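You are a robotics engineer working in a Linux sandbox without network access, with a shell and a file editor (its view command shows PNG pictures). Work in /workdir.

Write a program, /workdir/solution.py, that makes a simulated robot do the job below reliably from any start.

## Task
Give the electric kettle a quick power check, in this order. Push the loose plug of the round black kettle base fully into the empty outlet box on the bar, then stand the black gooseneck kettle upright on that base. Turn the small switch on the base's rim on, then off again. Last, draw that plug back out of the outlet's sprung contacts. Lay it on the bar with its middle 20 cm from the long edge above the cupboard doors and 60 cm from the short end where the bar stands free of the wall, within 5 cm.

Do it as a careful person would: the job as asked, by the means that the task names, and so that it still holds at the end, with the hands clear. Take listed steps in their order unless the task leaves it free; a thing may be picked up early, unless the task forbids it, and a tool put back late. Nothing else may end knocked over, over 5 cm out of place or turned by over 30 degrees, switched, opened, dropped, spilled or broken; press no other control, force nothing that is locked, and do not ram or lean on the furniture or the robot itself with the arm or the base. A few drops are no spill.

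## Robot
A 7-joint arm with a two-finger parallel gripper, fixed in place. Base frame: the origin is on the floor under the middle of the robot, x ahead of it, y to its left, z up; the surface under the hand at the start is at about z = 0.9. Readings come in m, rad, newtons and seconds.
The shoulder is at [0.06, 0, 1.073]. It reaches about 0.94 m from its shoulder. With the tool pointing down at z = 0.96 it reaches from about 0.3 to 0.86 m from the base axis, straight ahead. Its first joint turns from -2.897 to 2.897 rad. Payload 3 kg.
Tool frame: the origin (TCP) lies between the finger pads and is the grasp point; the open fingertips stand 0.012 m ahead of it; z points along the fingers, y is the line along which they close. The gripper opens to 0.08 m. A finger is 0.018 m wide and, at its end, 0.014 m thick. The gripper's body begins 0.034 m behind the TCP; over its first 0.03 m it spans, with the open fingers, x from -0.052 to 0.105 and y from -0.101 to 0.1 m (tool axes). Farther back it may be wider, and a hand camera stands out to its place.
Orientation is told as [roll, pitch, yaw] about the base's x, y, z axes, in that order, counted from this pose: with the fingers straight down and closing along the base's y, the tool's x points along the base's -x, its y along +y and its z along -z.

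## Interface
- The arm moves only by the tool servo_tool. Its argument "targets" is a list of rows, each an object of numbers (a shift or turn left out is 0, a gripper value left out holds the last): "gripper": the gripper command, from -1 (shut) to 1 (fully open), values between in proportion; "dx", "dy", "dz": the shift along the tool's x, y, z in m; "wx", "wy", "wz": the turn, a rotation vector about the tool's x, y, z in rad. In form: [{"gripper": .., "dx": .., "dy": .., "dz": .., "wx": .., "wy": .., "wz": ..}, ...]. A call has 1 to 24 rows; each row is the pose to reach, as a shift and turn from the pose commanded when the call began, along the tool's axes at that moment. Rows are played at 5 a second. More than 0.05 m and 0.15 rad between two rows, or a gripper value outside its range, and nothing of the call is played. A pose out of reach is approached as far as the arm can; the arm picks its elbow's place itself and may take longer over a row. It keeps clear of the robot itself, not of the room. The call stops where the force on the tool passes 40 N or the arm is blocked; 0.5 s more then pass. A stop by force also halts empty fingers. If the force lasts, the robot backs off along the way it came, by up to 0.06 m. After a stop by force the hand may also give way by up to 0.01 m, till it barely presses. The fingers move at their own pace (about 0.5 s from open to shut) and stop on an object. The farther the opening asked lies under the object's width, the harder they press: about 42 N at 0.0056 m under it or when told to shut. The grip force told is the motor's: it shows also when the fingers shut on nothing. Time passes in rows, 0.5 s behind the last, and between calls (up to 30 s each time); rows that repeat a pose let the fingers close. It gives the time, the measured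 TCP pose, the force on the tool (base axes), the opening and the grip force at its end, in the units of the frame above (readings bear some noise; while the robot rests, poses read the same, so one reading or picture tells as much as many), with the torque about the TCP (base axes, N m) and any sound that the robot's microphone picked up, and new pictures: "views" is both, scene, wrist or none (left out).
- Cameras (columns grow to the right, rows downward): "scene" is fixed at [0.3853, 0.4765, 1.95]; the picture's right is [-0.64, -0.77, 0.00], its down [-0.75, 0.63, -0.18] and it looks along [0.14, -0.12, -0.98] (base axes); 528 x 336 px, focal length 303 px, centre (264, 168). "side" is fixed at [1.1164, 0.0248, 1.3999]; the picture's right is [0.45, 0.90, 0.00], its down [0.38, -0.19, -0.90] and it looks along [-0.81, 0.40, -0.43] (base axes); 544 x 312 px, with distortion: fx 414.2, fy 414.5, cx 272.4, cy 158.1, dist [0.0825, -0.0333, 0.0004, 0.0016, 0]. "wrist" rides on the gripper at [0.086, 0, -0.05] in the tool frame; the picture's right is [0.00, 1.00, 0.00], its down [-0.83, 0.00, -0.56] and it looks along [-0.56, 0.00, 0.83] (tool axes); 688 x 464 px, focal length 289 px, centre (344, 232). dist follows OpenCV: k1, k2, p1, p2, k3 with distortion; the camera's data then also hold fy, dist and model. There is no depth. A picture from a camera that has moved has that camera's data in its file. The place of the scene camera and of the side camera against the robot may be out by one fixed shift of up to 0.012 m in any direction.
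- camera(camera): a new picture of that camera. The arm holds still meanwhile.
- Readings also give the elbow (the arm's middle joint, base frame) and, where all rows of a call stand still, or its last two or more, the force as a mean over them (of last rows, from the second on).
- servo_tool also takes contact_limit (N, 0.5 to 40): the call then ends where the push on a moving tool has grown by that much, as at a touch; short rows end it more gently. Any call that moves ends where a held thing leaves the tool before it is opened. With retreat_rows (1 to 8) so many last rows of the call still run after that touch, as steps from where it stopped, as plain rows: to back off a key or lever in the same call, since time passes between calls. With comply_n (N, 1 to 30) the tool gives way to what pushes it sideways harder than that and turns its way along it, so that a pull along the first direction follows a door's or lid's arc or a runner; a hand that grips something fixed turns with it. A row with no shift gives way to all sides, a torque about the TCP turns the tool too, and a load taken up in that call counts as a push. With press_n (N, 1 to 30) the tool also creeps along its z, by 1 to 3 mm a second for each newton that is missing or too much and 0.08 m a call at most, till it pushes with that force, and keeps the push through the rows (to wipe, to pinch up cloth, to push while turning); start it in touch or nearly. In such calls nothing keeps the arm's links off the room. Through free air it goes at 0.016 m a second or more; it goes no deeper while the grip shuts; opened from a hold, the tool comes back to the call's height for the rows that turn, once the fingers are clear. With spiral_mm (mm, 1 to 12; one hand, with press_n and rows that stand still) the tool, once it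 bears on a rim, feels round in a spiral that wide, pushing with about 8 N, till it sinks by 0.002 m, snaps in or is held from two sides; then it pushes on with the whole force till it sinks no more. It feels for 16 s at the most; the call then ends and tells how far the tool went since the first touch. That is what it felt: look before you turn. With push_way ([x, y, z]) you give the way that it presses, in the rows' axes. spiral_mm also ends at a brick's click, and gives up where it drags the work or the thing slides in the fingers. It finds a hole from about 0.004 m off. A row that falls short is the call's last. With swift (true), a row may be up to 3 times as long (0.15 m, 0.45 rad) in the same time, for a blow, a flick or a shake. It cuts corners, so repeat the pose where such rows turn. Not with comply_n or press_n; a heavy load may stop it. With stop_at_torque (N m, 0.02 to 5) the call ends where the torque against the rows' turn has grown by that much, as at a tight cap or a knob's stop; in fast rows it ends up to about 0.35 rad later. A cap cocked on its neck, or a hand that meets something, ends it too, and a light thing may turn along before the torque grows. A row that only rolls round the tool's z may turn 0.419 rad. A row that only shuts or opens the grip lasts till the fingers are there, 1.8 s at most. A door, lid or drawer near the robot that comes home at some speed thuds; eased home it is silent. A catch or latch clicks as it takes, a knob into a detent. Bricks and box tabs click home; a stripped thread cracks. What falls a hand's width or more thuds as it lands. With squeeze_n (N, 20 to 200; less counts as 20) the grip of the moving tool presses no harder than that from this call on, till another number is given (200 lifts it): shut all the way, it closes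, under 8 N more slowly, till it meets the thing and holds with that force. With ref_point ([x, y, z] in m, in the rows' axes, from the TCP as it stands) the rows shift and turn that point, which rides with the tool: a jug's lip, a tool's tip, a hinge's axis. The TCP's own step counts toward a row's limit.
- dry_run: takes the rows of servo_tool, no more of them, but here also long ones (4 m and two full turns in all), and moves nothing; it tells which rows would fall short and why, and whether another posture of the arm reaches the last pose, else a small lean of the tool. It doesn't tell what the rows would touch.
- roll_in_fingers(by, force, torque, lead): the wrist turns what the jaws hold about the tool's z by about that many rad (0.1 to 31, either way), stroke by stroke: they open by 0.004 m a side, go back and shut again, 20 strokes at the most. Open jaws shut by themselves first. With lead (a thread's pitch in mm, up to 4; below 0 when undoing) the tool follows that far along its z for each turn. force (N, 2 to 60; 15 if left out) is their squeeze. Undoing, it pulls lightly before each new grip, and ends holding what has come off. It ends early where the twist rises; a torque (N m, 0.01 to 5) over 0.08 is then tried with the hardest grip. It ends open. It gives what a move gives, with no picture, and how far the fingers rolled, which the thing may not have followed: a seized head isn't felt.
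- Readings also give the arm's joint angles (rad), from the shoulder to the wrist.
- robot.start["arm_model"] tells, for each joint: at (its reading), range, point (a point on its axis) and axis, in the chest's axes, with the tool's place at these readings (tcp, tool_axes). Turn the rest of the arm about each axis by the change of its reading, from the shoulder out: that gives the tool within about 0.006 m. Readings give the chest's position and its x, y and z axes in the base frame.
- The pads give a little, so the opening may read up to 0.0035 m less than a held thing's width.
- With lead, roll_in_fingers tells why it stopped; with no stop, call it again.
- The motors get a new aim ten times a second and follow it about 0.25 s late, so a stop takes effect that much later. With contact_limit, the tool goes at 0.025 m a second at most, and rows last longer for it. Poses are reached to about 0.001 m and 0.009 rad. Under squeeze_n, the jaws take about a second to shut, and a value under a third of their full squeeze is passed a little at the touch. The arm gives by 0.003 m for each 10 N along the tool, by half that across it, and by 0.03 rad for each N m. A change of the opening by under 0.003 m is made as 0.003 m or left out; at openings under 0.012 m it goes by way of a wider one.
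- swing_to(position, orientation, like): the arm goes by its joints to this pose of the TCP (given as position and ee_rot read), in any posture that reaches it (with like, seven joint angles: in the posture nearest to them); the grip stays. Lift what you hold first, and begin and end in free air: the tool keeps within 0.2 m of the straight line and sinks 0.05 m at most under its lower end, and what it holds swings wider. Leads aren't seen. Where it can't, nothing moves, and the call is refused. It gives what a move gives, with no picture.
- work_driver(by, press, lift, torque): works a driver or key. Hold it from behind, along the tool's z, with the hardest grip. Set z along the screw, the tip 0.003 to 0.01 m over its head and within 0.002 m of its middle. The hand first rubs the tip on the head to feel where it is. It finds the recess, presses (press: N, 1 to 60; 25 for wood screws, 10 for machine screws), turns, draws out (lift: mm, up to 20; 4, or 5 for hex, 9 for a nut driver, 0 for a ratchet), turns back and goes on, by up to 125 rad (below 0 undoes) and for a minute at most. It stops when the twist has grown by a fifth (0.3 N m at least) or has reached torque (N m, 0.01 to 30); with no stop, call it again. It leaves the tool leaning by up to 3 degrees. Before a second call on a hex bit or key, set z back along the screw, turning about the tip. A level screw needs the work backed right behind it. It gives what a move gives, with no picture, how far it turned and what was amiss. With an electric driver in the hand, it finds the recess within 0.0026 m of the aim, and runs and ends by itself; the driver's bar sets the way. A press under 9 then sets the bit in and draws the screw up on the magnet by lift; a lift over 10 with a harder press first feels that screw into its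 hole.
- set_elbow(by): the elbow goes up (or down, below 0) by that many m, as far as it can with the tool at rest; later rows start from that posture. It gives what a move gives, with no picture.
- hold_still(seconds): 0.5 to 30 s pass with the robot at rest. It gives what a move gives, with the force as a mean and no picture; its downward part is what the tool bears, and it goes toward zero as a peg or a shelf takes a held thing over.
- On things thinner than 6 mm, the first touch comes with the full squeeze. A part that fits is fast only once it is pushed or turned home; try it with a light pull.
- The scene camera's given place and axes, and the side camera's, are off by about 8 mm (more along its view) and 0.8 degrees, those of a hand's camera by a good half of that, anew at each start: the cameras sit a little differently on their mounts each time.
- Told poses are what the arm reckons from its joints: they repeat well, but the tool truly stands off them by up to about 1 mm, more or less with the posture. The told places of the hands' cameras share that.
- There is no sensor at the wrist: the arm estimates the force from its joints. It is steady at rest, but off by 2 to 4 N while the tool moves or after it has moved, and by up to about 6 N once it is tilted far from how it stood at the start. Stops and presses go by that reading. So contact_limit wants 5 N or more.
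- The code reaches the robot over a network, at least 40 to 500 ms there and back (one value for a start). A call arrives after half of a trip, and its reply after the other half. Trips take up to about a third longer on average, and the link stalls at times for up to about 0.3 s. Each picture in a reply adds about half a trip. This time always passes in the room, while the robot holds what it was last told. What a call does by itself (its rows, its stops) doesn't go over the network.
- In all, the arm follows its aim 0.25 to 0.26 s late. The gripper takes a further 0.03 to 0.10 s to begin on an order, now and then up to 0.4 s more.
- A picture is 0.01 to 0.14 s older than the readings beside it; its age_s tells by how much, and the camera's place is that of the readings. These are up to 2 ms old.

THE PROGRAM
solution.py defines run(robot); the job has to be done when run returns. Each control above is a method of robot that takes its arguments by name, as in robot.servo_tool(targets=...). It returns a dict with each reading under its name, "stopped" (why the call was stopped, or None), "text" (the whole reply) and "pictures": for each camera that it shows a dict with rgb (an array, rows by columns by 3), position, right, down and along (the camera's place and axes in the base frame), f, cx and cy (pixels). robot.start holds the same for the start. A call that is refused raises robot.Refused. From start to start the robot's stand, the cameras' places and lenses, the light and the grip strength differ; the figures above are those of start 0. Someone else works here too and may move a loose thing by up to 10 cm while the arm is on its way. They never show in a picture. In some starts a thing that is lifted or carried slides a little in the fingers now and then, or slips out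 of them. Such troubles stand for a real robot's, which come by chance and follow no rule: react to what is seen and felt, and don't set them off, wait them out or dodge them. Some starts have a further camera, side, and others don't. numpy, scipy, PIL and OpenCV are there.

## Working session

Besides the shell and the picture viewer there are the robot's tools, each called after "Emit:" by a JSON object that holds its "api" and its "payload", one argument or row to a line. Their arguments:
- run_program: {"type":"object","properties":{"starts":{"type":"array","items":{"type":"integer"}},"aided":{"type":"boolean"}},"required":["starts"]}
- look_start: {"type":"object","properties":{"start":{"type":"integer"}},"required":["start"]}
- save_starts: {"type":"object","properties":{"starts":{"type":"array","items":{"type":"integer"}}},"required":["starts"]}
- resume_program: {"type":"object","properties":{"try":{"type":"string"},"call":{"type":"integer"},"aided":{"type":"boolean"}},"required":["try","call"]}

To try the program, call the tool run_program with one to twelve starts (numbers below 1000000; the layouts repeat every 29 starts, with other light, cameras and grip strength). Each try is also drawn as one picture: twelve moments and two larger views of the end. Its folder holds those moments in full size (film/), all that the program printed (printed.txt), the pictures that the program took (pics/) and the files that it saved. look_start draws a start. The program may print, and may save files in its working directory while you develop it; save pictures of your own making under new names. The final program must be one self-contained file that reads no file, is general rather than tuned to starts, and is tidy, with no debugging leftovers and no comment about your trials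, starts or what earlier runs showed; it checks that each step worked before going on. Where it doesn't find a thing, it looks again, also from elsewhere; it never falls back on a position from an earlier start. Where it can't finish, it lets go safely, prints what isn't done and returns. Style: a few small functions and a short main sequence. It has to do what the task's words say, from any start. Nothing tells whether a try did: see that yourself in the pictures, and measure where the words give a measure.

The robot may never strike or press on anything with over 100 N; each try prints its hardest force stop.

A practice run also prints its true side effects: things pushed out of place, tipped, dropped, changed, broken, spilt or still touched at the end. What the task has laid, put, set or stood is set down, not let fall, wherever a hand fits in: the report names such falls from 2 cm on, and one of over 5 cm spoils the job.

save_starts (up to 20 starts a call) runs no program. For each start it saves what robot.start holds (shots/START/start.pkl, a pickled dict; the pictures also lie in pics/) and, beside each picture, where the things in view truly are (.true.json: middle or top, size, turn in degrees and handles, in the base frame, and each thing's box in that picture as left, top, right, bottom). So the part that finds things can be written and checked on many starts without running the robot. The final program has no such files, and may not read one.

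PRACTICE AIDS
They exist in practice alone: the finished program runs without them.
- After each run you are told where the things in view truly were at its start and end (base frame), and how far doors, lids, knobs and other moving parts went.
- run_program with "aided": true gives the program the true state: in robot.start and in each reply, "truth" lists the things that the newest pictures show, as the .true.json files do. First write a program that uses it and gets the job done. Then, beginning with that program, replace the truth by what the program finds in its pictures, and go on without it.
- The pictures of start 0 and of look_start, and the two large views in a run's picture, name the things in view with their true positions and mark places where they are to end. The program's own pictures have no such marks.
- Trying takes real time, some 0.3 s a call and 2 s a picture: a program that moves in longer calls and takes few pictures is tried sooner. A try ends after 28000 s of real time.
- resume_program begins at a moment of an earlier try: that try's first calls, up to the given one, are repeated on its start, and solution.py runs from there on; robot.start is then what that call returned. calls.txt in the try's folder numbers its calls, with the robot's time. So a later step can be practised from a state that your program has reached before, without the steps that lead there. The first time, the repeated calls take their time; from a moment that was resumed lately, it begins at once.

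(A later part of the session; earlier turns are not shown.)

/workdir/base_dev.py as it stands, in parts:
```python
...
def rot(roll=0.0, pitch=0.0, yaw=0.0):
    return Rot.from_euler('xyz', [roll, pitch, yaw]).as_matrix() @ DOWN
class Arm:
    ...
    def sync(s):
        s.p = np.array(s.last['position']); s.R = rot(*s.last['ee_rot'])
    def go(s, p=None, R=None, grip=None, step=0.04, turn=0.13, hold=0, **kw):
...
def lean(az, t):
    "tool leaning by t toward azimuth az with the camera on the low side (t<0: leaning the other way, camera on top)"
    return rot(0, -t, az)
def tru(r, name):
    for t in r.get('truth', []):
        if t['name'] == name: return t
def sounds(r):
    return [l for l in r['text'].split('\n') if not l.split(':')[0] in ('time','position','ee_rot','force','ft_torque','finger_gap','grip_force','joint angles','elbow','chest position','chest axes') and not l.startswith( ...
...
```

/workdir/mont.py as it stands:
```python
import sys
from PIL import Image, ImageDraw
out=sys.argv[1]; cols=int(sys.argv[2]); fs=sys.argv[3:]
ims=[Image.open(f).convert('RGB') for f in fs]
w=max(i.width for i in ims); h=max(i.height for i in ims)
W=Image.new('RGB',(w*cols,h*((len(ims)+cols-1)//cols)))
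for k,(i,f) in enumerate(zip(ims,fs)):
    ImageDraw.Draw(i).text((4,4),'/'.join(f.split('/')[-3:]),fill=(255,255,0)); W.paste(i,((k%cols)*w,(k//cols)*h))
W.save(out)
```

View /tmp/a.png

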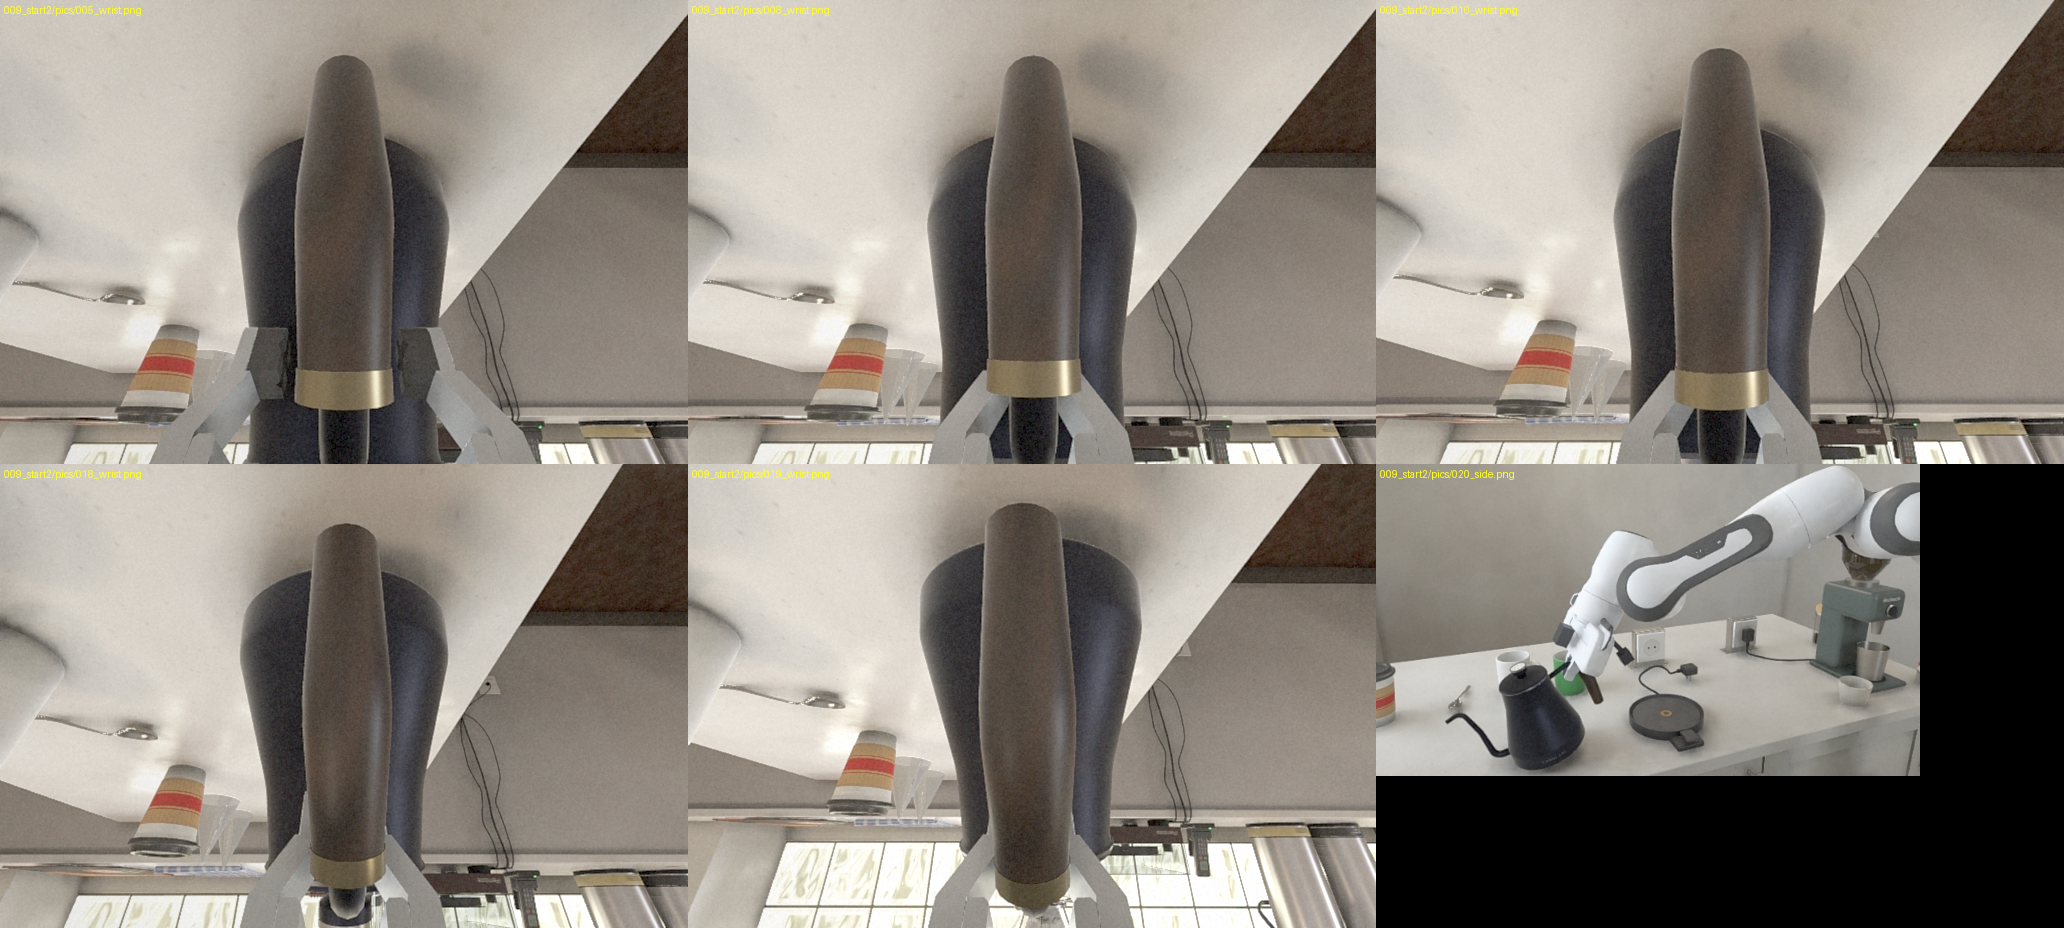

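```bash
cd /workdir; cat base_dev.py > solution.py; cat >> solution.py <<'E'
def run(robot):
    a = Arm(robot)
    def rep(tag, r):
        t = tru(r, 'gooseneck kettle')
        print(tag, r['time'], r['position'], r['ee_rot'], 'F', r['force'], 'T', r['ft_torque'], r['finger_gap'], r['grip_force'], '|', t and (t['centre'], t['yaw'], t['tilt']), r['joint angles'] if tag in ('pre','up') else '', [s for s in sounds(r) if 'mean' not in s])
    top = lambda t: lean(-np.pi/2, -np.radians(t))
    r = a.go([0.45,0.4,1.22], lean(0,0), grip=1, views='wrist'); rep('up', r)
    k = np.array(tru(r,'gooseneck kettle')['centre']) - [0,0.007,0.075]
    r = a.go([0.45,0.45,1.15], top(40), grip=1, views='wrist'); rep('up', r)
    R = top(80); off = np.array([0,-0.0875,0.098]); g = k+off
    r = a.go(g-0.08*R[:,2], R, hold=1, views='wrist'); rep('pre', r)
    r = a.go(g-0.01*R[:,2], R, step=0.02, hold=1); rep('pre', r)
    r = a.go(g+0.012*R[:,2], step=0.002, contact_limit=5, views='wrist'); rep('touch', r)
    a.sync(); print('depth', (a.p-g)@R[:,2]); g = a.p-0.001*R[:,2]
    r = a.go(g, R, hold=2); rep('at', r)
    r = a.go(grip=-1, hold=3, views='wrist'); rep('grip', r)
    for h in (0.005,0.01,0.02,0.03,0.04):
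        r = a.go(g+[0,0,h], step=0.005, hold=2, views='wrist'); rep('lift', r)
    r = robot.hold_still(seconds=5); r = a.go(hold=2, views='wrist'); rep('wait', r)
    r = a.go(R=top(88), turn=0.03, hold=2, views='wrist'); rep('level', r); robot.camera(camera='side')
E
```

```text
(no output)
```

Emit:
{"api": "run_program", "payload": {
  "starts": [2],
  "aided": true
}}

```text
start 2: the program ran to its end; ended at 37 s after 16 calls; force stops 0; side effects: kettle is still touched; picture: runs/010_start2/film.png
truly, at the start (base frame, m): kettle base plug middle [0.6, 0.28, 0.921], turned 180.0 degrees; socket middle [0.726, 0.34, 0.962], turned -90.0 degrees; gooseneck kettle middle [0.42, 0.707, 0.975], turned 90.0 degrees; kettle's base top [0.435, 0.425, 0.918], turned 90.0 degrees; kettle switch middle [0.327, 0.425, 0.925], turned to -0.0 degrees (shut 0.0, open 14.0); grinder switch middle [0.388, -0.16, 1.102], turned to 0.0 degrees (shut 0.0, open 60.0); burr grinder middle [0.463, -0.16, 1.074], turned 90.0 degrees; dosing cup middle [0.35, -0.03, 0.925], turned 90.0 degrees; steel grounds cup middle [0.42, -0.16, 0.957], turned 90.0 degrees; burr grinder cord middle [0.633, -0.038, 0.906]; burr grinder plug middle [0.712, 0.02, 0.962], turned -90.0 degrees; dial middle [0.35, -0.29, 0.948], turned to 0.0 degrees (shut 0.0, open 355.0); kitchen timer middle [0.35, -0.29, 0.917], turned -100.0 degrees; lid middle [0.67, -0.275, 1.017], turned -90.0 degrees
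truly, at the end (base frame, m): kettle base plug middle [0.6, 0.28, 0.921], turned 180.0 degrees; socket middle [0.726, 0.34, 0.962], turned -90.0 degrees; gooseneck kettle middle [0.42, 0.711, 1.027], turned 90.0 degrees; kettle's base top [0.435, 0.425, 0.918], turned 90.0 degrees; kettle switch middle [0.327, 0.425, 0.925], turned to -0.0 degrees (shut 0.0, open 14.0); kettle lid middle [0.42, 0.694, 1.108], turned 90.0 degrees; kettle base middle [0.417, 0.425, 0.912], turned 90.0 degrees; mug middle [0.67, 0.57, 0.947], turned -70.0 degrees; kettle base cord middle [0.585, 0.384, 0.928]; mug middle [0.7, 0.7, 0.947], turned -120.0 degrees; teaspoon middle [0.72, 0.84, 0.907], turned 165.0 degrees; glass carafe middle [0.4, 1.035, 1.017], turned 28.0 degrees; steel dripper middle [0.398, 1.036, 1.163], turned 90.0 degrees; paper filter middle [0.4, 1.034, 1.154], turned 90.0 degrees
truly, parts that move: kettle switch turns from 0 (shut) to 14 (open) degrees: -0 at the start, -0 to -0 on the way, -0 at the end; grinder switch turns from 0 (shut) to 60 (open) degrees: 0 at the start, 0 to 0 on the way, 0 at the end; dial turns from 0 (shut) to 355 (open) degrees: 0 at the start, 0 to 0 on the way, 0 at the end
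.3, -0.2] T [0.11, 0.11, 0.1] 0.0799 0.1 | ([0.42, 0.707, 0.975], 90.0, 0) [0.216, -0.009, 0.579, 1.693, 0.002, 1.457, 0.796] []
up 6.4 [0.4502, 0.4497, 1.1494] [-0.005, 0.698, -1.578] F [0.2, 1.2, 3.5] T [-0.31, 0.16, 0.51] 0.0799 0.1 | ([0.42, 0.707, 0.975], 90.0, 0) [0.201, -0.124, 0.548, 2.147, 0.85, 0.766, 1.805] []
pre 8.7 [0.4205, 0.534, 1.0118] [0.002, 1.393, -1.571] F [2.4, 3.1, 2.9] T [0.12, 0.32, 0.95] 0.0799 0.1 | ([0.42, 0.707, 0.975], 90.0, 0) [0.29, 0.278, 0.571, 2.19, 2.117, 0.813, 0.504] []
pre 10.6 [0.4203, 0.6023, 0.9996] [0.002, 1.391, -1.569] F [1.9, 0.1, 3.5] T [-0.38, 0.31, 0.98] 0.0799 0.1 | ([0.42, 0.707, 0.975], 90.0, 0) [0.398, 0.457, 0.579, 1.981, 2.152, 0.684, 0.454] []
STOPPED stopped in row 8: the force on the tool changed by as much as was asked; the commanded pose now lies on the row's line, as far along as the tool got
touch 13.0 [0.4204, 0.6129, 0.9982] [0.002, 1.393, -1.569] F [2.4, -1.4, 2.6] T [0.1, 0.14, 1.01] 0.0799 0.0 | ([0.42, 0.707, 0.975], 90.0, 0)  ["stopped in row 8: the force on the tool changed by as much as was asked; the commanded pose now lies on the row's line, as far along as the tool got"]
depth 0.0003591934656715668
at 14.5 [0.4207, 0.6121, 0.9979] [-0.009, 1.4, -1.581] F [3.1, -0.6, 2.4] T [0.0, 0.15, 1.19] 0.0799 0.0 | ([0.42, 0.707, 0.975], 90.0, 0)  []
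grip 16.5 [0.4208, 0.6121, 0.998] [0.0, 1.399, -1.574] F [5.5, 0.7, 2.3] T [0.05, 0.1, 1.16] 0.0 28.7 | ([0.42, 0.709, 0.975], 90.0, 0)  []
lift 18.2 [0.4203, 0.612, 1.0003] [-0.009, 1.382, -1.581] F [3.3, 0.2, -8.9] T [-0.48, 0.23, 1.36] 0.0 28.5 | ([0.42, 0.709, 0.976], 90.0, 1)  []
lift 19.7 [0.4204, 0.6122, 1.0059] [-0.005, 1.368, -1.578] F [3.1, -0.2, -11.7] T [-0.76, 0.3, 1.05] 0.0 28.3 | ([0.42, 0.709, 0.98], 90.0, 2)  []
lift 22.4 [0.42, 0.612, 1.0179] [0.002, 1.396, -1.575] F [2.7, -0.7, -11.5] T [-0.97, 0.04, 0.94] 0.0 29.2 | ([0.42, 0.709, 0.994], 90.0, 1)  []
lift 24.4 [0.4205, 0.6122, 1.0277] [0.005, 1.396, -1.571] F [1.4, 1.1, -11.9] T [-0.85, 0.14, 0.7] 0.0 28.7 | ([0.42, 0.709, 1.004], 90.0, 1)  []
lift 26.4 [0.4198, 0.6116, 1.0382] [0.005, 1.396, -1.571] F [0.9, 0.3, -10.7] T [-1.11, 0.18, 0.94] 0.0 28.7 | ([0.419, 0.709, 1.014], 90.0, 1)  []
wait 33.6 [0.4198, 0.6116, 1.0382] [0.005, 1.396, -1.571] F [0.9, 0.3, -10.6] T [-1.11, 0.18, 0.93] 0.0 28.9 | ([0.419, 0.708, 1.014], 90.0, 1)  []
level 36.0 [0.4203, 0.6117, 1.0381] [-0.106, 1.532, -1.681] F [0.9, 0.0, -9.5] T [-1.19, 0.09, 0.8] 0.0 28.8 | ([0.42, 0.711, 1.027], 90.0, 7)  []
```

```bash
cd /workdir; cat base_dev.py > solution.py; cat >> solution.py <<'E'
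def run(robot):
    a = Arm(robot); T = {}
    def rep(tag, r, name=None):
        T.update({t['name']: t for t in r.get('truth', [])})
        t = tru(r, name) if name else None
        print(tag, r['time'], r['position'], 'F', r['force'], 'T', r['ft_torque'], r['finger_gap'], r['grip_force'], '|', t and (t['centre'], t.get('yaw'), t.get('tilt'), t.get('now')), [s[:40] for s in sounds(r) if 'mean' not in s])
    rep('s', robot.start)
    PL, KE, SW = 'kettle base plug', 'gooseneck kettle', 'kettle switch'
    top = lambda t, az=np.pi/2: lean(az-np.pi, -np.radians(t))
    r = a.go([0.45, 0.3, 1.25], rot(), views='wrist'); rep('look', r)
    plug = np.array(T[PL]['centre']); sock = np.array(T['socket']['centre']); A = np.radians(30)
    g = np.array([plug[0], plug[1], 0.9365]); R = lean(np.pi/2, A)
    r = a.go(g - 0.1*R[:,2], R, hold=1, views='wrist'); rep('pre', r, PL)
    r = a.go(g, R, grip=0.5, step=0.02, hold=1)
    r = a.go(grip=-1, hold=3)
    r = a.go(g+[0,0,0.04], step=0.02, hold=1, views='wrist'); rep('lift', r, PL)
    r = a.go(g+[0.01,0.03,0.05], lean(np.pi*0.8, 0))
    R = top(60, 0); face = sock - [0.011,0,0]
    r = a.go(face - [0.075,0,-0.01], R, hold=1, views='wrist'); rep('front', r, PL)
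    r = a.go(face - [0.0175+0.019+0.004,0,0], R, step=0.02, hold=1, views='wrist'); rep('near', r, PL)
    r = a.go(face - [0.0175-0.01,0,0], R, step=0.003, hold=1, views='wrist', contact_limit=30); rep('push', r, PL)
    r = a.go(grip=0.5, hold=2); seat = a.p.copy()
    r = a.go(a.p-0.06*R[:,2], hold=1, views='wrist'); rep('back', r, PL)
    r = a.go([0.55,0.35,1.15], lean(np.pi*0.8,0), grip=1)
    r = a.go([0.45,0.4,1.22], lean(0.4,0), views='wrist'); rep('up', r, KE)
    k = np.array(T[KE]['centre']) - [0,0.007,0.075]; b = np.array(T["kettle's base"]['top'])
    r = a.go([0.45,0.45,1.15], top(40))
    R = top(80); off = np.array([0,-0.0885,0.098]); g = k+off
    r = a.go(g-0.08*R[:,2], R, hold=1, views='wrist'); rep('pre', r, KE)
    r = a.go(g, R, step=0.02, hold=1, views='wrist'); rep('at', r, KE)
    r = a.go(grip=-1, hold=3, views='wrist'); rep('grip', r, KE)
    r = a.go(g+[0,0,0.04], step=0.005, hold=2, views='wrist'); rep('lift', r, KE)
    r = a.go(b+off+[0,-0.002,0.022], step=0.015, hold=2, views='wrist'); rep('over', r, KE)
    r = a.go(b+off+[0,-0.002,-0.002], step=0.003, hold=2, views='wrist'); rep('down', r, KE)
    r = a.go(grip=1, hold=3, views='wrist'); rep('open', r, KE)
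    r = a.go(a.p-0.08*R[:,2], hold=1, views='wrist'); rep('back', r, KE)
    r = a.go([0.40,0.25,1.15], top(40))
    R = lean(0, np.radians(30)); b = np.array(T["kettle's base"]['top'])
    r = a.go(b+[-0.16,0,0.10], R, grip=-1, hold=1, views='wrist'); rep('sw', r, SW)
    p = b+[-0.118,0,0.0095]+[-0.002,0,0.0149]
    r = a.go(p+[0,0,0.005], hold=2, views='wrist'); rep('sw', r, SW)
    for d in range(0,12,2):
        r = a.go(p-[0,0,d*0.001], hold=1, views='wrist', contact_limit=25); rep('press%d'%d, r, SW)
        if r['stopped']: break
    r = a.go(p+[0,0,0.02], hold=2, views='wrist'); rep('rel', r, SW)
    r = a.go(p+[0,0,0.02], grip=0.2, hold=2, views='wrist'); rep('rel', r, SW); robot.camera(camera='side')
E
```

```text
(no output)
```

Emit:
{"api": "run_program", "payload": {
  "starts": [2],
  "aided": true
}}

```text
start 2: the program ran to its end; ended at 81 s after 34 calls; force stops 0; side effects: none; picture: runs/011_start2/film.png
truly, at the start (base frame, m): kettle base plug middle [0.6, 0.28, 0.921], turned 180.0 degrees; socket middle [0.726, 0.34, 0.962], turned -90.0 degrees; gooseneck kettle middle [0.42, 0.707, 0.975], turned 90.0 degrees; kettle's base top [0.435, 0.425, 0.918], turned 90.0 degrees; kettle switch middle [0.327, 0.425, 0.925], turned to -0.0 degrees (shut 0.0, open 14.0); grinder switch middle [0.388, -0.16, 1.102], turned to 0.0 degrees (shut 0.0, open 60.0); burr grinder middle [0.463, -0.16, 1.074], turned 90.0 degrees; dosing cup middle [0.35, -0.03, 0.925], turned 90.0 degrees; steel grounds cup middle [0.42, -0.16, 0.957], turned 90.0 degrees; burr grinder cord middle [0.633, -0.038, 0.906]; burr grinder plug middle [0.712, 0.02, 0.962], turned -90.0 degrees; dial middle [0.35, -0.29, 0.948], turned to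 0.0 degrees (shut 0.0, open 355.0); kitchen timer middle [0.35, -0.29, 0.917], turned -100.0 degrees; lid middle [0.67, -0.275, 1.017], turned -90.0 degrees
truly, at the end (base frame, m): kettle base plug middle [0.712, 0.34, 0.962], turned -90.0 degrees; socket middle [0.726, 0.34, 0.962], turned -90.0 degrees; gooseneck kettle middle [0.439, 0.431, 0.993], turned 89.0 degrees; kettle switch middle [0.329, 0.426, 0.922], turned to 14.0 degrees (shut 0.0, open 14.0); kettle base middle [0.419, 0.425, 0.912], turned 89.0 degrees; kettle lid middle [0.439, 0.424, 1.077], turned 89.0 degrees; kettle base cord middle [0.621, 0.377, 0.91]; mug middle [0.67, 0.57, 0.947], turned -70.0 degrees
truly, parts that move: kettle switch turns from 0 (shut) to 14 (open) degrees: -0 at the start, -0 to 14 on the way, 14 at the end; grinder switch turns from 0 (shut) to 60 (open) degrees: 0 at the start, 0 to 0 on the way, 0 at the end; dial turns from 0 (shut) to 355 (open) degrees: 0 at the start, 0 to 0 on the way, 0 at the end; cup cupboard door turns from 0 (shut) to 108 (open) degrees: 0 at the start, 0 to 0 on the way, 0 at the end
 -90.0, 90, None) []
up 33.3 [0.4502, 0.4004, 1.2204] F [2.7, 3.2, -0.8] T [-0.3, 0.09, 0.56] 0.0799 0.0 | ([0.42, 0.707, 0.975], 90.0, 0, None) []
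pre 39.6 [0.4196, 0.5334, 1.012] F [2.0, 0.2, 2.2] T [-0.17, 0.19, 0.95] 0.0799 0.1 | ([0.42, 0.707, 0.975], 90.0, 0, None) []
at 41.5 [0.4202, 0.6118, 0.9977] F [2.0, -0.1, 1.1] T [0.08, 0.22, 1.0] 0.0799 0.1 | ([0.42, 0.707, 0.975], 90.0, 0, None) []
grip 43.7 [0.4204, 0.6114, 0.998] F [2.3, -0.2, 1.6] T [0.04, 0.14, 1.08] 0.0 29.4 | ([0.42, 0.709, 0.975], 90.0, 0, None) []
lift 47.5 [0.4206, 0.6117, 1.0382] F [0.7, -0.6, -10.0] T [-1.15, 0.37, 0.62] 0.0 29.5 | ([0.422, 0.708, 1.013], 89.0, 1, None) []
over 52.7 [0.4371, 0.334, 1.038] F [3.3, 2.2, -9.8] T [-0.99, 0.33, 1.08] 0.0 29.9 | ([0.439, 0.431, 1.013], 89.0, 1, None) []
down 55.8 [0.4376, 0.3332, 1.0164] F [4.5, -0.3, -0.2] T [-0.56, 0.28, 1.02] 0.0 29.1 | ([0.439, 0.43, 0.993], 89.0, 0, None) []
open 59.5 [0.4377, 0.3327, 1.0157] F [3.1, 1.7, 2.8] T [-0.18, 0.12, 1.01] 0.0797 0.0 | ([0.439, 0.431, 0.993], 89.0, 0, None) []
back 61.0 [0.4372, 0.2548, 1.0283] F [2.7, 0.7, 2.1] T [0.01, 0.31, 1.11] 0.0797 0.1 | ([0.439, 0.431, 0.993], 89.0, 0, None) []
sw 67.4 [0.2771, 0.4242, 1.0177] F [1.9, 3.1, 1.6] T [-0.26, 0.18, 0.23] 0.0 27.6 | ([0.329, 0.426, 0.925], None, None, -0.0) []
sw 69.3 [0.3167, 0.4244, 0.9475] F [0.3, 0.6, 0.9] T [0.03, -0.11, 0.41] 0.0 27.4 | ([0.329, 0.426, 0.925], None, None, -0.0) []
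press0 70.7 [0.3171, 0.4251, 0.9426] F [-0.6, 0.2, 4.0] T [-0.08, -0.15, 0.29] 0.0 27.3 | ([0.329, 0.426, 0.925], None, None, 1.8) []
press2 72.0 [0.3172, 0.4242, 0.9408] F [0.3, 1.1, 2.3] T [0.04, 0.03, 0.44] 0.0 27.2 | ([0.329, 0.426, 0.924], None, None, 5.6) []
press4 73.3 [0.317, 0.4243, 0.9384] F [0.2, 1.8, 1.6] T [-0.05, 0.12, 0.33] 0.0 26.9 | ([0.329, 0.426, 0.922], None, None, 14.0) ['heard: click']
press6 74.7 [0.317, 0.4241, 0.9363] F [1.4, 2.0, 1.6] T [-0.02, 0.2, 0.14] 0.0 27.1 | ([0.329, 0.426, 0.922], None, None, 14.0) []
press8 76.0 [0.317, 0.4242, 0.9362] F [0.6, -1.4, 10.2] T [-0.1, 0.2, 0.12] 0.0 26.8 | ([0.329, 0.426, 0.922], None, None, 14.0) []
press10 77.3 [0.317, 0.4242, 0.9361] F [0.3, -4.9, 18.8] T [-0.12, 0.23, 0.12] 0.0 26.9 | ([0.329, 0.426, 0.922], None, None, 14.0) []
rel 78.9 [0.3167, 0.4247, 0.9628] F [2.2, 1.1, 1.0] T [0.08, 0.0, 0.28] 0.0 27.2 | ([0.329, 0.426, 0.922], None, None, 14.0) []
rel 80.7 [0.3168, 0.4247, 0.9628] F [2.0, 1.1, 0.9] T [0.08, -0.01, 0.29] 0.0485 0.0 | ([0.329, 0.426, 0.922], None, None, 14.0) []
```

```bash
cd /workdir; d=$(ls -d runs/* | tail -1); head -20 $d/printed.txt; tail -3 $d/calls.txt
```

```text
s 0.0 [0.4103, -0.0077, 1.215] F [0.0, 0.0, 0.0] T [0.0, 0.0, 0.0] 0.0799 0.0 | None []
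look 2.3 [0.4502, 0.3003, 1.2501] F [2.8, 2.0, 0.9] T [0.01, 0.36, 0.57] 0.0799 0.1 | None []
pre 6.1 [0.6003, 0.2299, 1.0226] F [1.6, -0.3, 2.7] T [-0.06, 0.27, 0.73] 0.0799 0.1 | ([0.6, 0.28, 0.921], 180.0, 1, None) []
lift 11.7 [0.5995, 0.2802, 0.9764] F [2.5, -1.3, 0.4] T [0.11, 0.39, 0.79] 0.036 34.9 | ([0.6, 0.28, 0.961], 180.0, 1, None) []
front 17.5 [0.64, 0.3407, 0.9724] F [1.4, 4.3, 2.6] T [0.07, 0.02, -0.06] 0.036 35.0 | ([0.655, 0.34, 0.972], -90.0, 91, None) []
near 19.0 [0.6741, 0.34, 0.9621] F [1.2, 5.6, 0.6] T [-0.24, 0.12, -0.19] 0.036 35.4 | ([0.689, 0.34, 0.962], -90.0, 91, None) []
push 22.5 [0.698, 0.3402, 0.9627] F [-23.7, -4.5, 2.0] T [-0.02, 0.19, -0.03] 0.036 35.3 | ([0.712, 0.34, 0.962], -90.0, 90, None) ['heard: snap']
back 26.1 [0.6561, 0.3397, 0.9919] F [0.9, 3.8, 1.2] T [-0.1, -0.08, 0.13] 0.06 0.1 | ([0.712, 0.34, 0.962], -90.0, 90, None) []
up 33.3 [0.4502, 0.4004, 1.2204] F [2.7, 3.2, -0.8] T [-0.3, 0.09, 0.56] 0.0799 0.0 | ([0.42, 0.707, 0.975], 90.0, 0, None) []
pre 39.6 [0.4196, 0.5334, 1.012] F [2.0, 0.2, 2.2] T [-0.17, 0.19, 0.95] 0.0799 0.1 | ([0.42, 0.707, 0.975], 90.0, 0, None) []
at 41.5 [0.4202, 0.6118, 0.9977] F [2.0, -0.1, 1.1] T [0.08, 0.22, 1.0] 0.0799 0.1 | ([0.42, 0.707, 0.975], 90.0, 0, None) []
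grip 43.7 [0.4204, 0.6114, 0.998] F [2.3, -0.2, 1.6] T [0.04, 0.14, 1.08] 0.0 29.4 | ([0.42, 0.709, 0.975], 90.0, 0, None) []
lift 47.5 [0.4206, 0.6117, 1.0382] F [0.7, -0.6, -10.0] T [-1.15, 0.37, 0.62] 0.0 29.5 | ([0.422, 0.708, 1.013], 89.0, 1, None) []
over 52.7 [0.4371, 0.334, 1.038] F [3.3, 2.2, -9.8] T [-0.99, 0.33, 1.08] 0.0 29.9 | ([0.439, 0.431, 1.013], 89.0, 1, None) []
down 55.8 [0.4376, 0.3332, 1.0164] F [4.5, -0.3, -0.2] T [-0.56, 0.28, 1.02] 0.0 29.1 | ([0.439, 0.43, 0.993], 89.0, 0, None) []
open 59.5 [0.4377, 0.3327, 1.0157] F [3.1, 1.7, 2.8] T [-0.18, 0.12, 1.01] 0.0797 0.0 | ([0.439, 0.431, 0.993], 89.0, 0, None) []
back 61.0 [0.4372, 0.2548, 1.0283] F [2.7, 0.7, 2.1] T [0.01, 0.31, 1.11] 0.0797 0.1 | ([0.439, 0.431, 0.993], 89.0, 0, None) []
sw 67.4 [0.2771, 0.4242, 1.0177] F [1.9, 3.1, 1.6] T [-0.26, 0.18, 0.23] 0.0 27.6 | ([0.329, 0.426, 0.925], None, None, -0.0) []
sw 69.3 [0.3167, 0.4244, 0.9475] F [0.3, 0.6, 0.9] T [0.03, -0.11, 0.41] 0.0 27.4 | ([0.329, 0.426, 0.925], None, None, -0.0) []
press0 70.7 [0.3171, 0.4251, 0.9426] F [-0.6, 0.2, 4.0] T [-0.08, -0.15, 0.29] 0.0 27.3 | ([0.329, 0.426, 0.925], None, None, 1.8) []
32 78.9 s servo_tool
33 80.7 s servo_tool
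34 81.1 s camera
```

```bash
cd /workdir; cat base_dev.py > solution.py; cat >> solution.py <<'E'
def run(robot):
    a = Arm(robot); T = {}
    def rep(tag, r, name=None):
        T.update({t['name']: t for t in r.get('truth', [])})
        t = tru(r, name) if name else None
        print(tag, r['time'], r['position'], 'F', r['force'], r['finger_gap'], r['grip_force'], '|', t and (t['centre'], t.get('yaw'), t.get('tilt'), t.get('now')), [s[:40] for s in sounds(r) if 'mean' not in s])
    PL, KE, SW = 'kettle base plug', 'gooseneck kettle', 'kettle switch'
    top = lambda t, az=np.pi/2: lean(az-np.pi, -np.radians(t))
    b = np.array([0.437,0.4245,0.9]); R = lean(0, np.radians(30))
    r = a.go(b+[-0.119,0,0.0285], R, step=0.01, hold=1, views='wrist', contact_limit=6); rep('at', r, SW)
    r = a.go(grip=-1, hold=4, views='wrist', squeeze_n=25); rep('grip', r, SW)
    p = a.p.copy()
    for d in range(2,10,2):
        r = a.go(p+[0,0,d*0.001], hold=1, views='wrist'); rep('lift%d'%d, r, SW)
    r = a.go(grip=0.2, hold=2, views='wrist', squeeze_n=200); rep('rel', r, SW)
    r = a.go(b+[-0.16,0,0.12], hold=1, views='wrist'); rep('away', r, SW)
    r = a.go(b+[-0.1,-0.1,0.3], rot())
    r = a.go([0.42,0.1,1.33], rot(0,0,-0.9), hold=1, views='wrist'); rep('bar', r)
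    r = a.go([0.55,0.12,1.33], rot(0,0,-0.5), hold=1, views='wrist'); rep('bar', r)
    r = a.go([0.55,0.25,1.2], rot(0,0,1.5))
    R = top(38, 0); g = np.array([0.715-0.0175,0.34,0.962])
    r = a.go(g+[-0.05,0,0.1], R, grip=0.5, hold=1, views='wrist'); rep('pre', r, PL); print(r['joint angles'])
    r = a.go(g-0.02*R[:,2], R); r = a.go(g, R, step=0.005, hold=1, views='wrist', contact_limit=6); rep('at', r, PL); robot.camera(camera='side')
    r = a.go(grip=-1, hold=3, views='wrist'); rep('grip', r, PL)
    for d in (4,8,12,20,35):
        r = a.go(g-[d*0.001,0,0], step=0.003, hold=1, views='wrist'); rep('pull%d'%d, r, PL)
    r = a.go([0.6,0.28,0.99], lean(np.pi*0.75, 0), step=0.02, views='wrist'); rep('mid', r, PL)
    R = lean(np.pi/2, np.radians(25))
    r = a.go([0.5,0.24,0.96], R, step=0.02, hold=1, views='wrist'); rep('over', r, PL)
    r = a.go([0.5,0.24,0.92], R, step=0.003, hold=1, views='wrist', contact_limit=5); rep('down', r, PL); robot.camera(camera='side')
    r = a.go(grip=0.5, hold=3, views='wrist'); rep('open', r, PL)
    r = a.go(a.p-0.08*R[:,2], hold=1, views='wrist'); rep('back', r, PL)
E
```

```text
(no output)
```

Emit:
{"api": "resume_program", "payload": {
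  "try": "runs/011_start2",
  "call": 34,
  "aided": true
}}

```text
start 2: the program ran to its end; ended at 137 s after 28 calls; force stops 0; side effects: none; picture: runs/012_start2/film.png
truly, at the start (base frame, m): kettle base plug middle [0.6, 0.28, 0.921], turned 180.0 degrees; socket middle [0.726, 0.34, 0.962], turned -90.0 degrees; gooseneck kettle middle [0.42, 0.707, 0.975], turned 90.0 degrees; kettle's base top [0.435, 0.425, 0.918], turned 90.0 degrees; kettle switch middle [0.327, 0.425, 0.925], turned to -0.0 degrees (shut 0.0, open 14.0); grinder switch middle [0.388, -0.16, 1.102], turned to 0.0 degrees (shut 0.0, open 60.0); burr grinder middle [0.463, -0.16, 1.074], turned 90.0 degrees; dosing cup middle [0.35, -0.03, 0.925], turned 90.0 degrees; steel grounds cup middle [0.42, -0.16, 0.957], turned 90.0 degrees; burr grinder cord middle [0.633, -0.038, 0.906]; burr grinder plug middle [0.712, 0.02, 0.962], turned -90.0 degrees; dial middle [0.35, -0.29, 0.948], turned to 0.0 degrees (shut 0.0, open 355.0); kitchen timer middle [0.35, -0.29, 0.917], turned -100.0 degrees; lid middle [0.67, -0.275, 1.017], turned -90.0 degrees
truly, at the end (base frame, m): kettle base plug middle [0.511, 0.238, 0.919], turned 166.0 degrees; socket middle [0.726, 0.34, 0.962], turned -90.0 degrees; gooseneck kettle middle [0.44, 0.435, 0.993], turned 89.0 degrees; kettle switch middle [0.329, 0.424, 0.925], turned to -0.0 degrees (shut 0.0, open 14.0); kettle base cord middle [0.554, 0.338, 0.916]; kettle lid middle [0.44, 0.429, 1.077], turned 89.0 degrees; kettle base middle [0.42, 0.424, 0.912], turned 90.0 degrees; burr grinder plug middle [0.712, 0.02, 0.962], turned -90.0 degrees; dosing cup middle [0.35, -0.03, 0.925], turned 90.0 degrees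; burr grinder cord middle [0.633, -0.038, 0.906]; burr grinder middle [0.463, -0.16, 1.074], turned 90.0 degrees; steel grounds cup middle [0.42, -0.16, 0.957], turned 90.0 degrees; grinder switch middle [0.388, -0.16, 1.102], turned to 0.0 degrees (shut 0.0, open 60.0); mug middle [0.67, 0.57, 0.947], turned -70.0 degrees; hopper lid middle [0.485, -0.16, 1.256], turned 90.0 degrees
truly, parts that move: kettle switch turns from 0 (shut) to 14 (open) degrees: -0 at the start, -0 to 14 on the way, -0 at the end; grinder switch turns from 0 (shut) to 60 (open) degrees: 0 at the start, 0 to 0 on the way, 0 at the end; dial turns from 0 (shut) to 355 (open) degrees: 0 at the start, 0 to 0 on the way, 0 at the end; cup cupboard door turns from 0 (shut) to 108 (open) degrees: 0 at the start, 0 to 0 on the way, 0 at the end
1.2 | ([0.329, 0.424, 0.922], None, None, 13.6) []
lift4 88.9 [0.3179, 0.4238, 0.9304] F [-1.1, 2.5, -6.0] 0.0257 20.9 | ([0.33, 0.424, 0.924], None, None, 14.0) []
lift6 90.2 [0.3186, 0.4237, 0.9323] F [1.3, 2.4, -7.6] 0.0257 21.4 | ([0.33, 0.424, 0.926], None, None, 13.9) []
lift8 91.7 [0.3187, 0.4236, 0.9343] F [0.6, 2.1, -7.7] 0.0257 20.9 | ([0.33, 0.424, 0.927], None, None, 13.7) []
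rel 93.8 [0.3188, 0.4236, 0.9344] F [0.8, 2.6, 0.8] 0.0478 0.1 | ([0.33, 0.424, 0.922], None, None, 14.0) []
away 95.6 [0.2765, 0.4239, 1.0198] F [2.1, 3.7, 0.2] 0.0478 0.0 | ([0.33, 0.424, 0.922], None, None, 14.0) []
bar 100.1 [0.4206, 0.0987, 1.3289] F [1.2, 0.3, -0.6] 0.0478 0.1 | None []
bar 102.0 [0.5507, 0.1188, 1.328] F [1.6, 1.5, 0.8] 0.0478 0.1 | None []
pre 109.9 [0.6473, 0.3391, 1.061] F [1.8, 3.1, -1.0] 0.0598 0.0 | ([0.712, 0.34, 0.962], -90.0, 90, None) []
[0.351, 0.215, 0.199, 1.993, -0.834, 0.489, -1.948]
at 113.4 [0.6979, 0.3394, 0.961] F [1.7, 2.6, 1.5] 0.0598 0.0 | ([0.712, 0.34, 0.962], -90.0, 90, None) []
grip 115.8 [0.6974, 0.3401, 0.9612] F [2.0, 4.5, 1.1] 0.036 34.6 | ([0.712, 0.34, 0.962], -90.0, 90, None) []
pull4 117.3 [0.6974, 0.34, 0.9612] F [14.8, 8.2, 1.1] 0.036 35.6 | ([0.712, 0.34, 0.962], -90.0, 90, None) []
pull8 118.9 [0.6952, 0.3398, 0.961] F [20.0, 9.1, 1.2] 0.036 34.6 | ([0.71, 0.34, 0.962], -90.0, 90, None) []
pull12 120.5 [0.6869, 0.3399, 0.9613] F [7.8, 5.7, 0.9] 0.036 34.7 | ([0.702, 0.34, 0.962], -90.0, 90, None) []
pull20 122.3 [0.6777, 0.3394, 0.9605] F [2.8, 3.4, 1.0] 0.036 34.7 | ([0.693, 0.339, 0.961], -90.0, 89, None) ['heard: pop']
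pull35 124.6 [0.6626, 0.3394, 0.9609] F [3.0, 2.6, 1.0] 0.036 34.7 | ([0.678, 0.339, 0.962], -90.0, 89, None) []
mid 127.2 [0.5999, 0.2798, 0.9895] F [2.7, 0.0, -0.6] 0.036 35.0 | ([0.609, 0.271, 0.981], -135.0, 52, None) ['the forearm leant on something, up to 10']
over 129.8 [0.5001, 0.2393, 0.9585] F [2.5, 0.0, 0.2] 0.036 34.8 | ([0.5, 0.231, 0.945], -180.0, 27, None) []
STOPPED stopped in row 11: the force on the tool changed by as much as was asked; the commanded pose now lies on the row's line, as far along as the tool got
down 133.0 [0.5003, 0.2392, 0.9326] F [1.5, -1.6, 4.0] 0.036 35.0 | ([0.5, 0.231, 0.92], -180.0, 27, None) ['stopped in row 11: the force on the tool']
open 135.4 [0.5003, 0.2392, 0.9326] F [1.0, -1.4, 3.7] 0.06 0.1 | ([0.507, 0.235, 0.919], 166.0, 27, None) []
back 136.9 [0.4998, 0.2063, 1.0052] F [2.5, 1.0, -0.6] 0.06 0.1 | ([0.511, 0.238, 0.919], 166.0, 27, None) []
```

```bash
cd /workdir; d=$(ls -d runs/* | tail -1); head -12 $d/printed.txt;  f=($(ls $d/pics/*wrist.png)); s=($(ls $d/pics/*side.png)); echo ${#f[@]}; python3 mont.py /tmp/a.png 3 ${f[@]:2:1} ${f[@]:8:4} ${s[@]: -2:2} ${f[@]: -3:1} ${f[@]: -1:1}
```

```text
at 83.6 [0.3178, 0.4242, 0.928] F [1.2, 1.8, 1.3] 0.0485 0.1 | ([0.329, 0.426, 0.922], None, None, 14.0) []
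grip 86.3 [0.3176, 0.4242, 0.9281] F [1.8, 2.5, 2.3] 0.0257 21.1 | ([0.329, 0.424, 0.922], None, None, 14.0) []
lift2 87.6 [0.3176, 0.4241, 0.9283] F [-1.0, 1.6, -4.5] 0.0257 21.2 | ([0.329, 0.424, 0.922], None, None, 13.6) []
lift4 88.9 [0.3179, 0.4238, 0.9304] F [-1.1, 2.5, -6.0] 0.0257 20.9 | ([0.33, 0.424, 0.924], None, None, 14.0) []
lift6 90.2 [0.3186, 0.4237, 0.9323] F [1.3, 2.4, -7.6] 0.0257 21.4 | ([0.33, 0.424, 0.926], None, None, 13.9) []
lift8 91.7 [0.3187, 0.4236, 0.9343] F [0.6, 2.1, -7.7] 0.0257 20.9 | ([0.33, 0.424, 0.927], None, None, 13.7) []
rel 93.8 [0.3188, 0.4236, 0.9344] F [0.8, 2.6, 0.8] 0.0478 0.1 | ([0.33, 0.424, 0.922], None, None, 14.0) []
away 95.6 [0.2765, 0.4239, 1.0198] F [2.1, 3.7, 0.2] 0.0478 0.0 | ([0.33, 0.424, 0.922], None, None, 14.0) []
bar 100.1 [0.4206, 0.0987, 1.3289] F [1.2, 0.3, -0.6] 0.0478 0.1 | None []
bar 102.0 [0.5507, 0.1188, 1.328] F [1.6, 1.5, 0.8] 0.0478 0.1 | None []
pre 109.9 [0.6473, 0.3391, 1.061] F [1.8, 3.1, -1.0] 0.0598 0.0 | ([0.712, 0.34, 0.962], -90.0, 90, None) []
[0.351, 0.215, 0.199, 1.993, -0.834, 0.489, -1.948]
23
```

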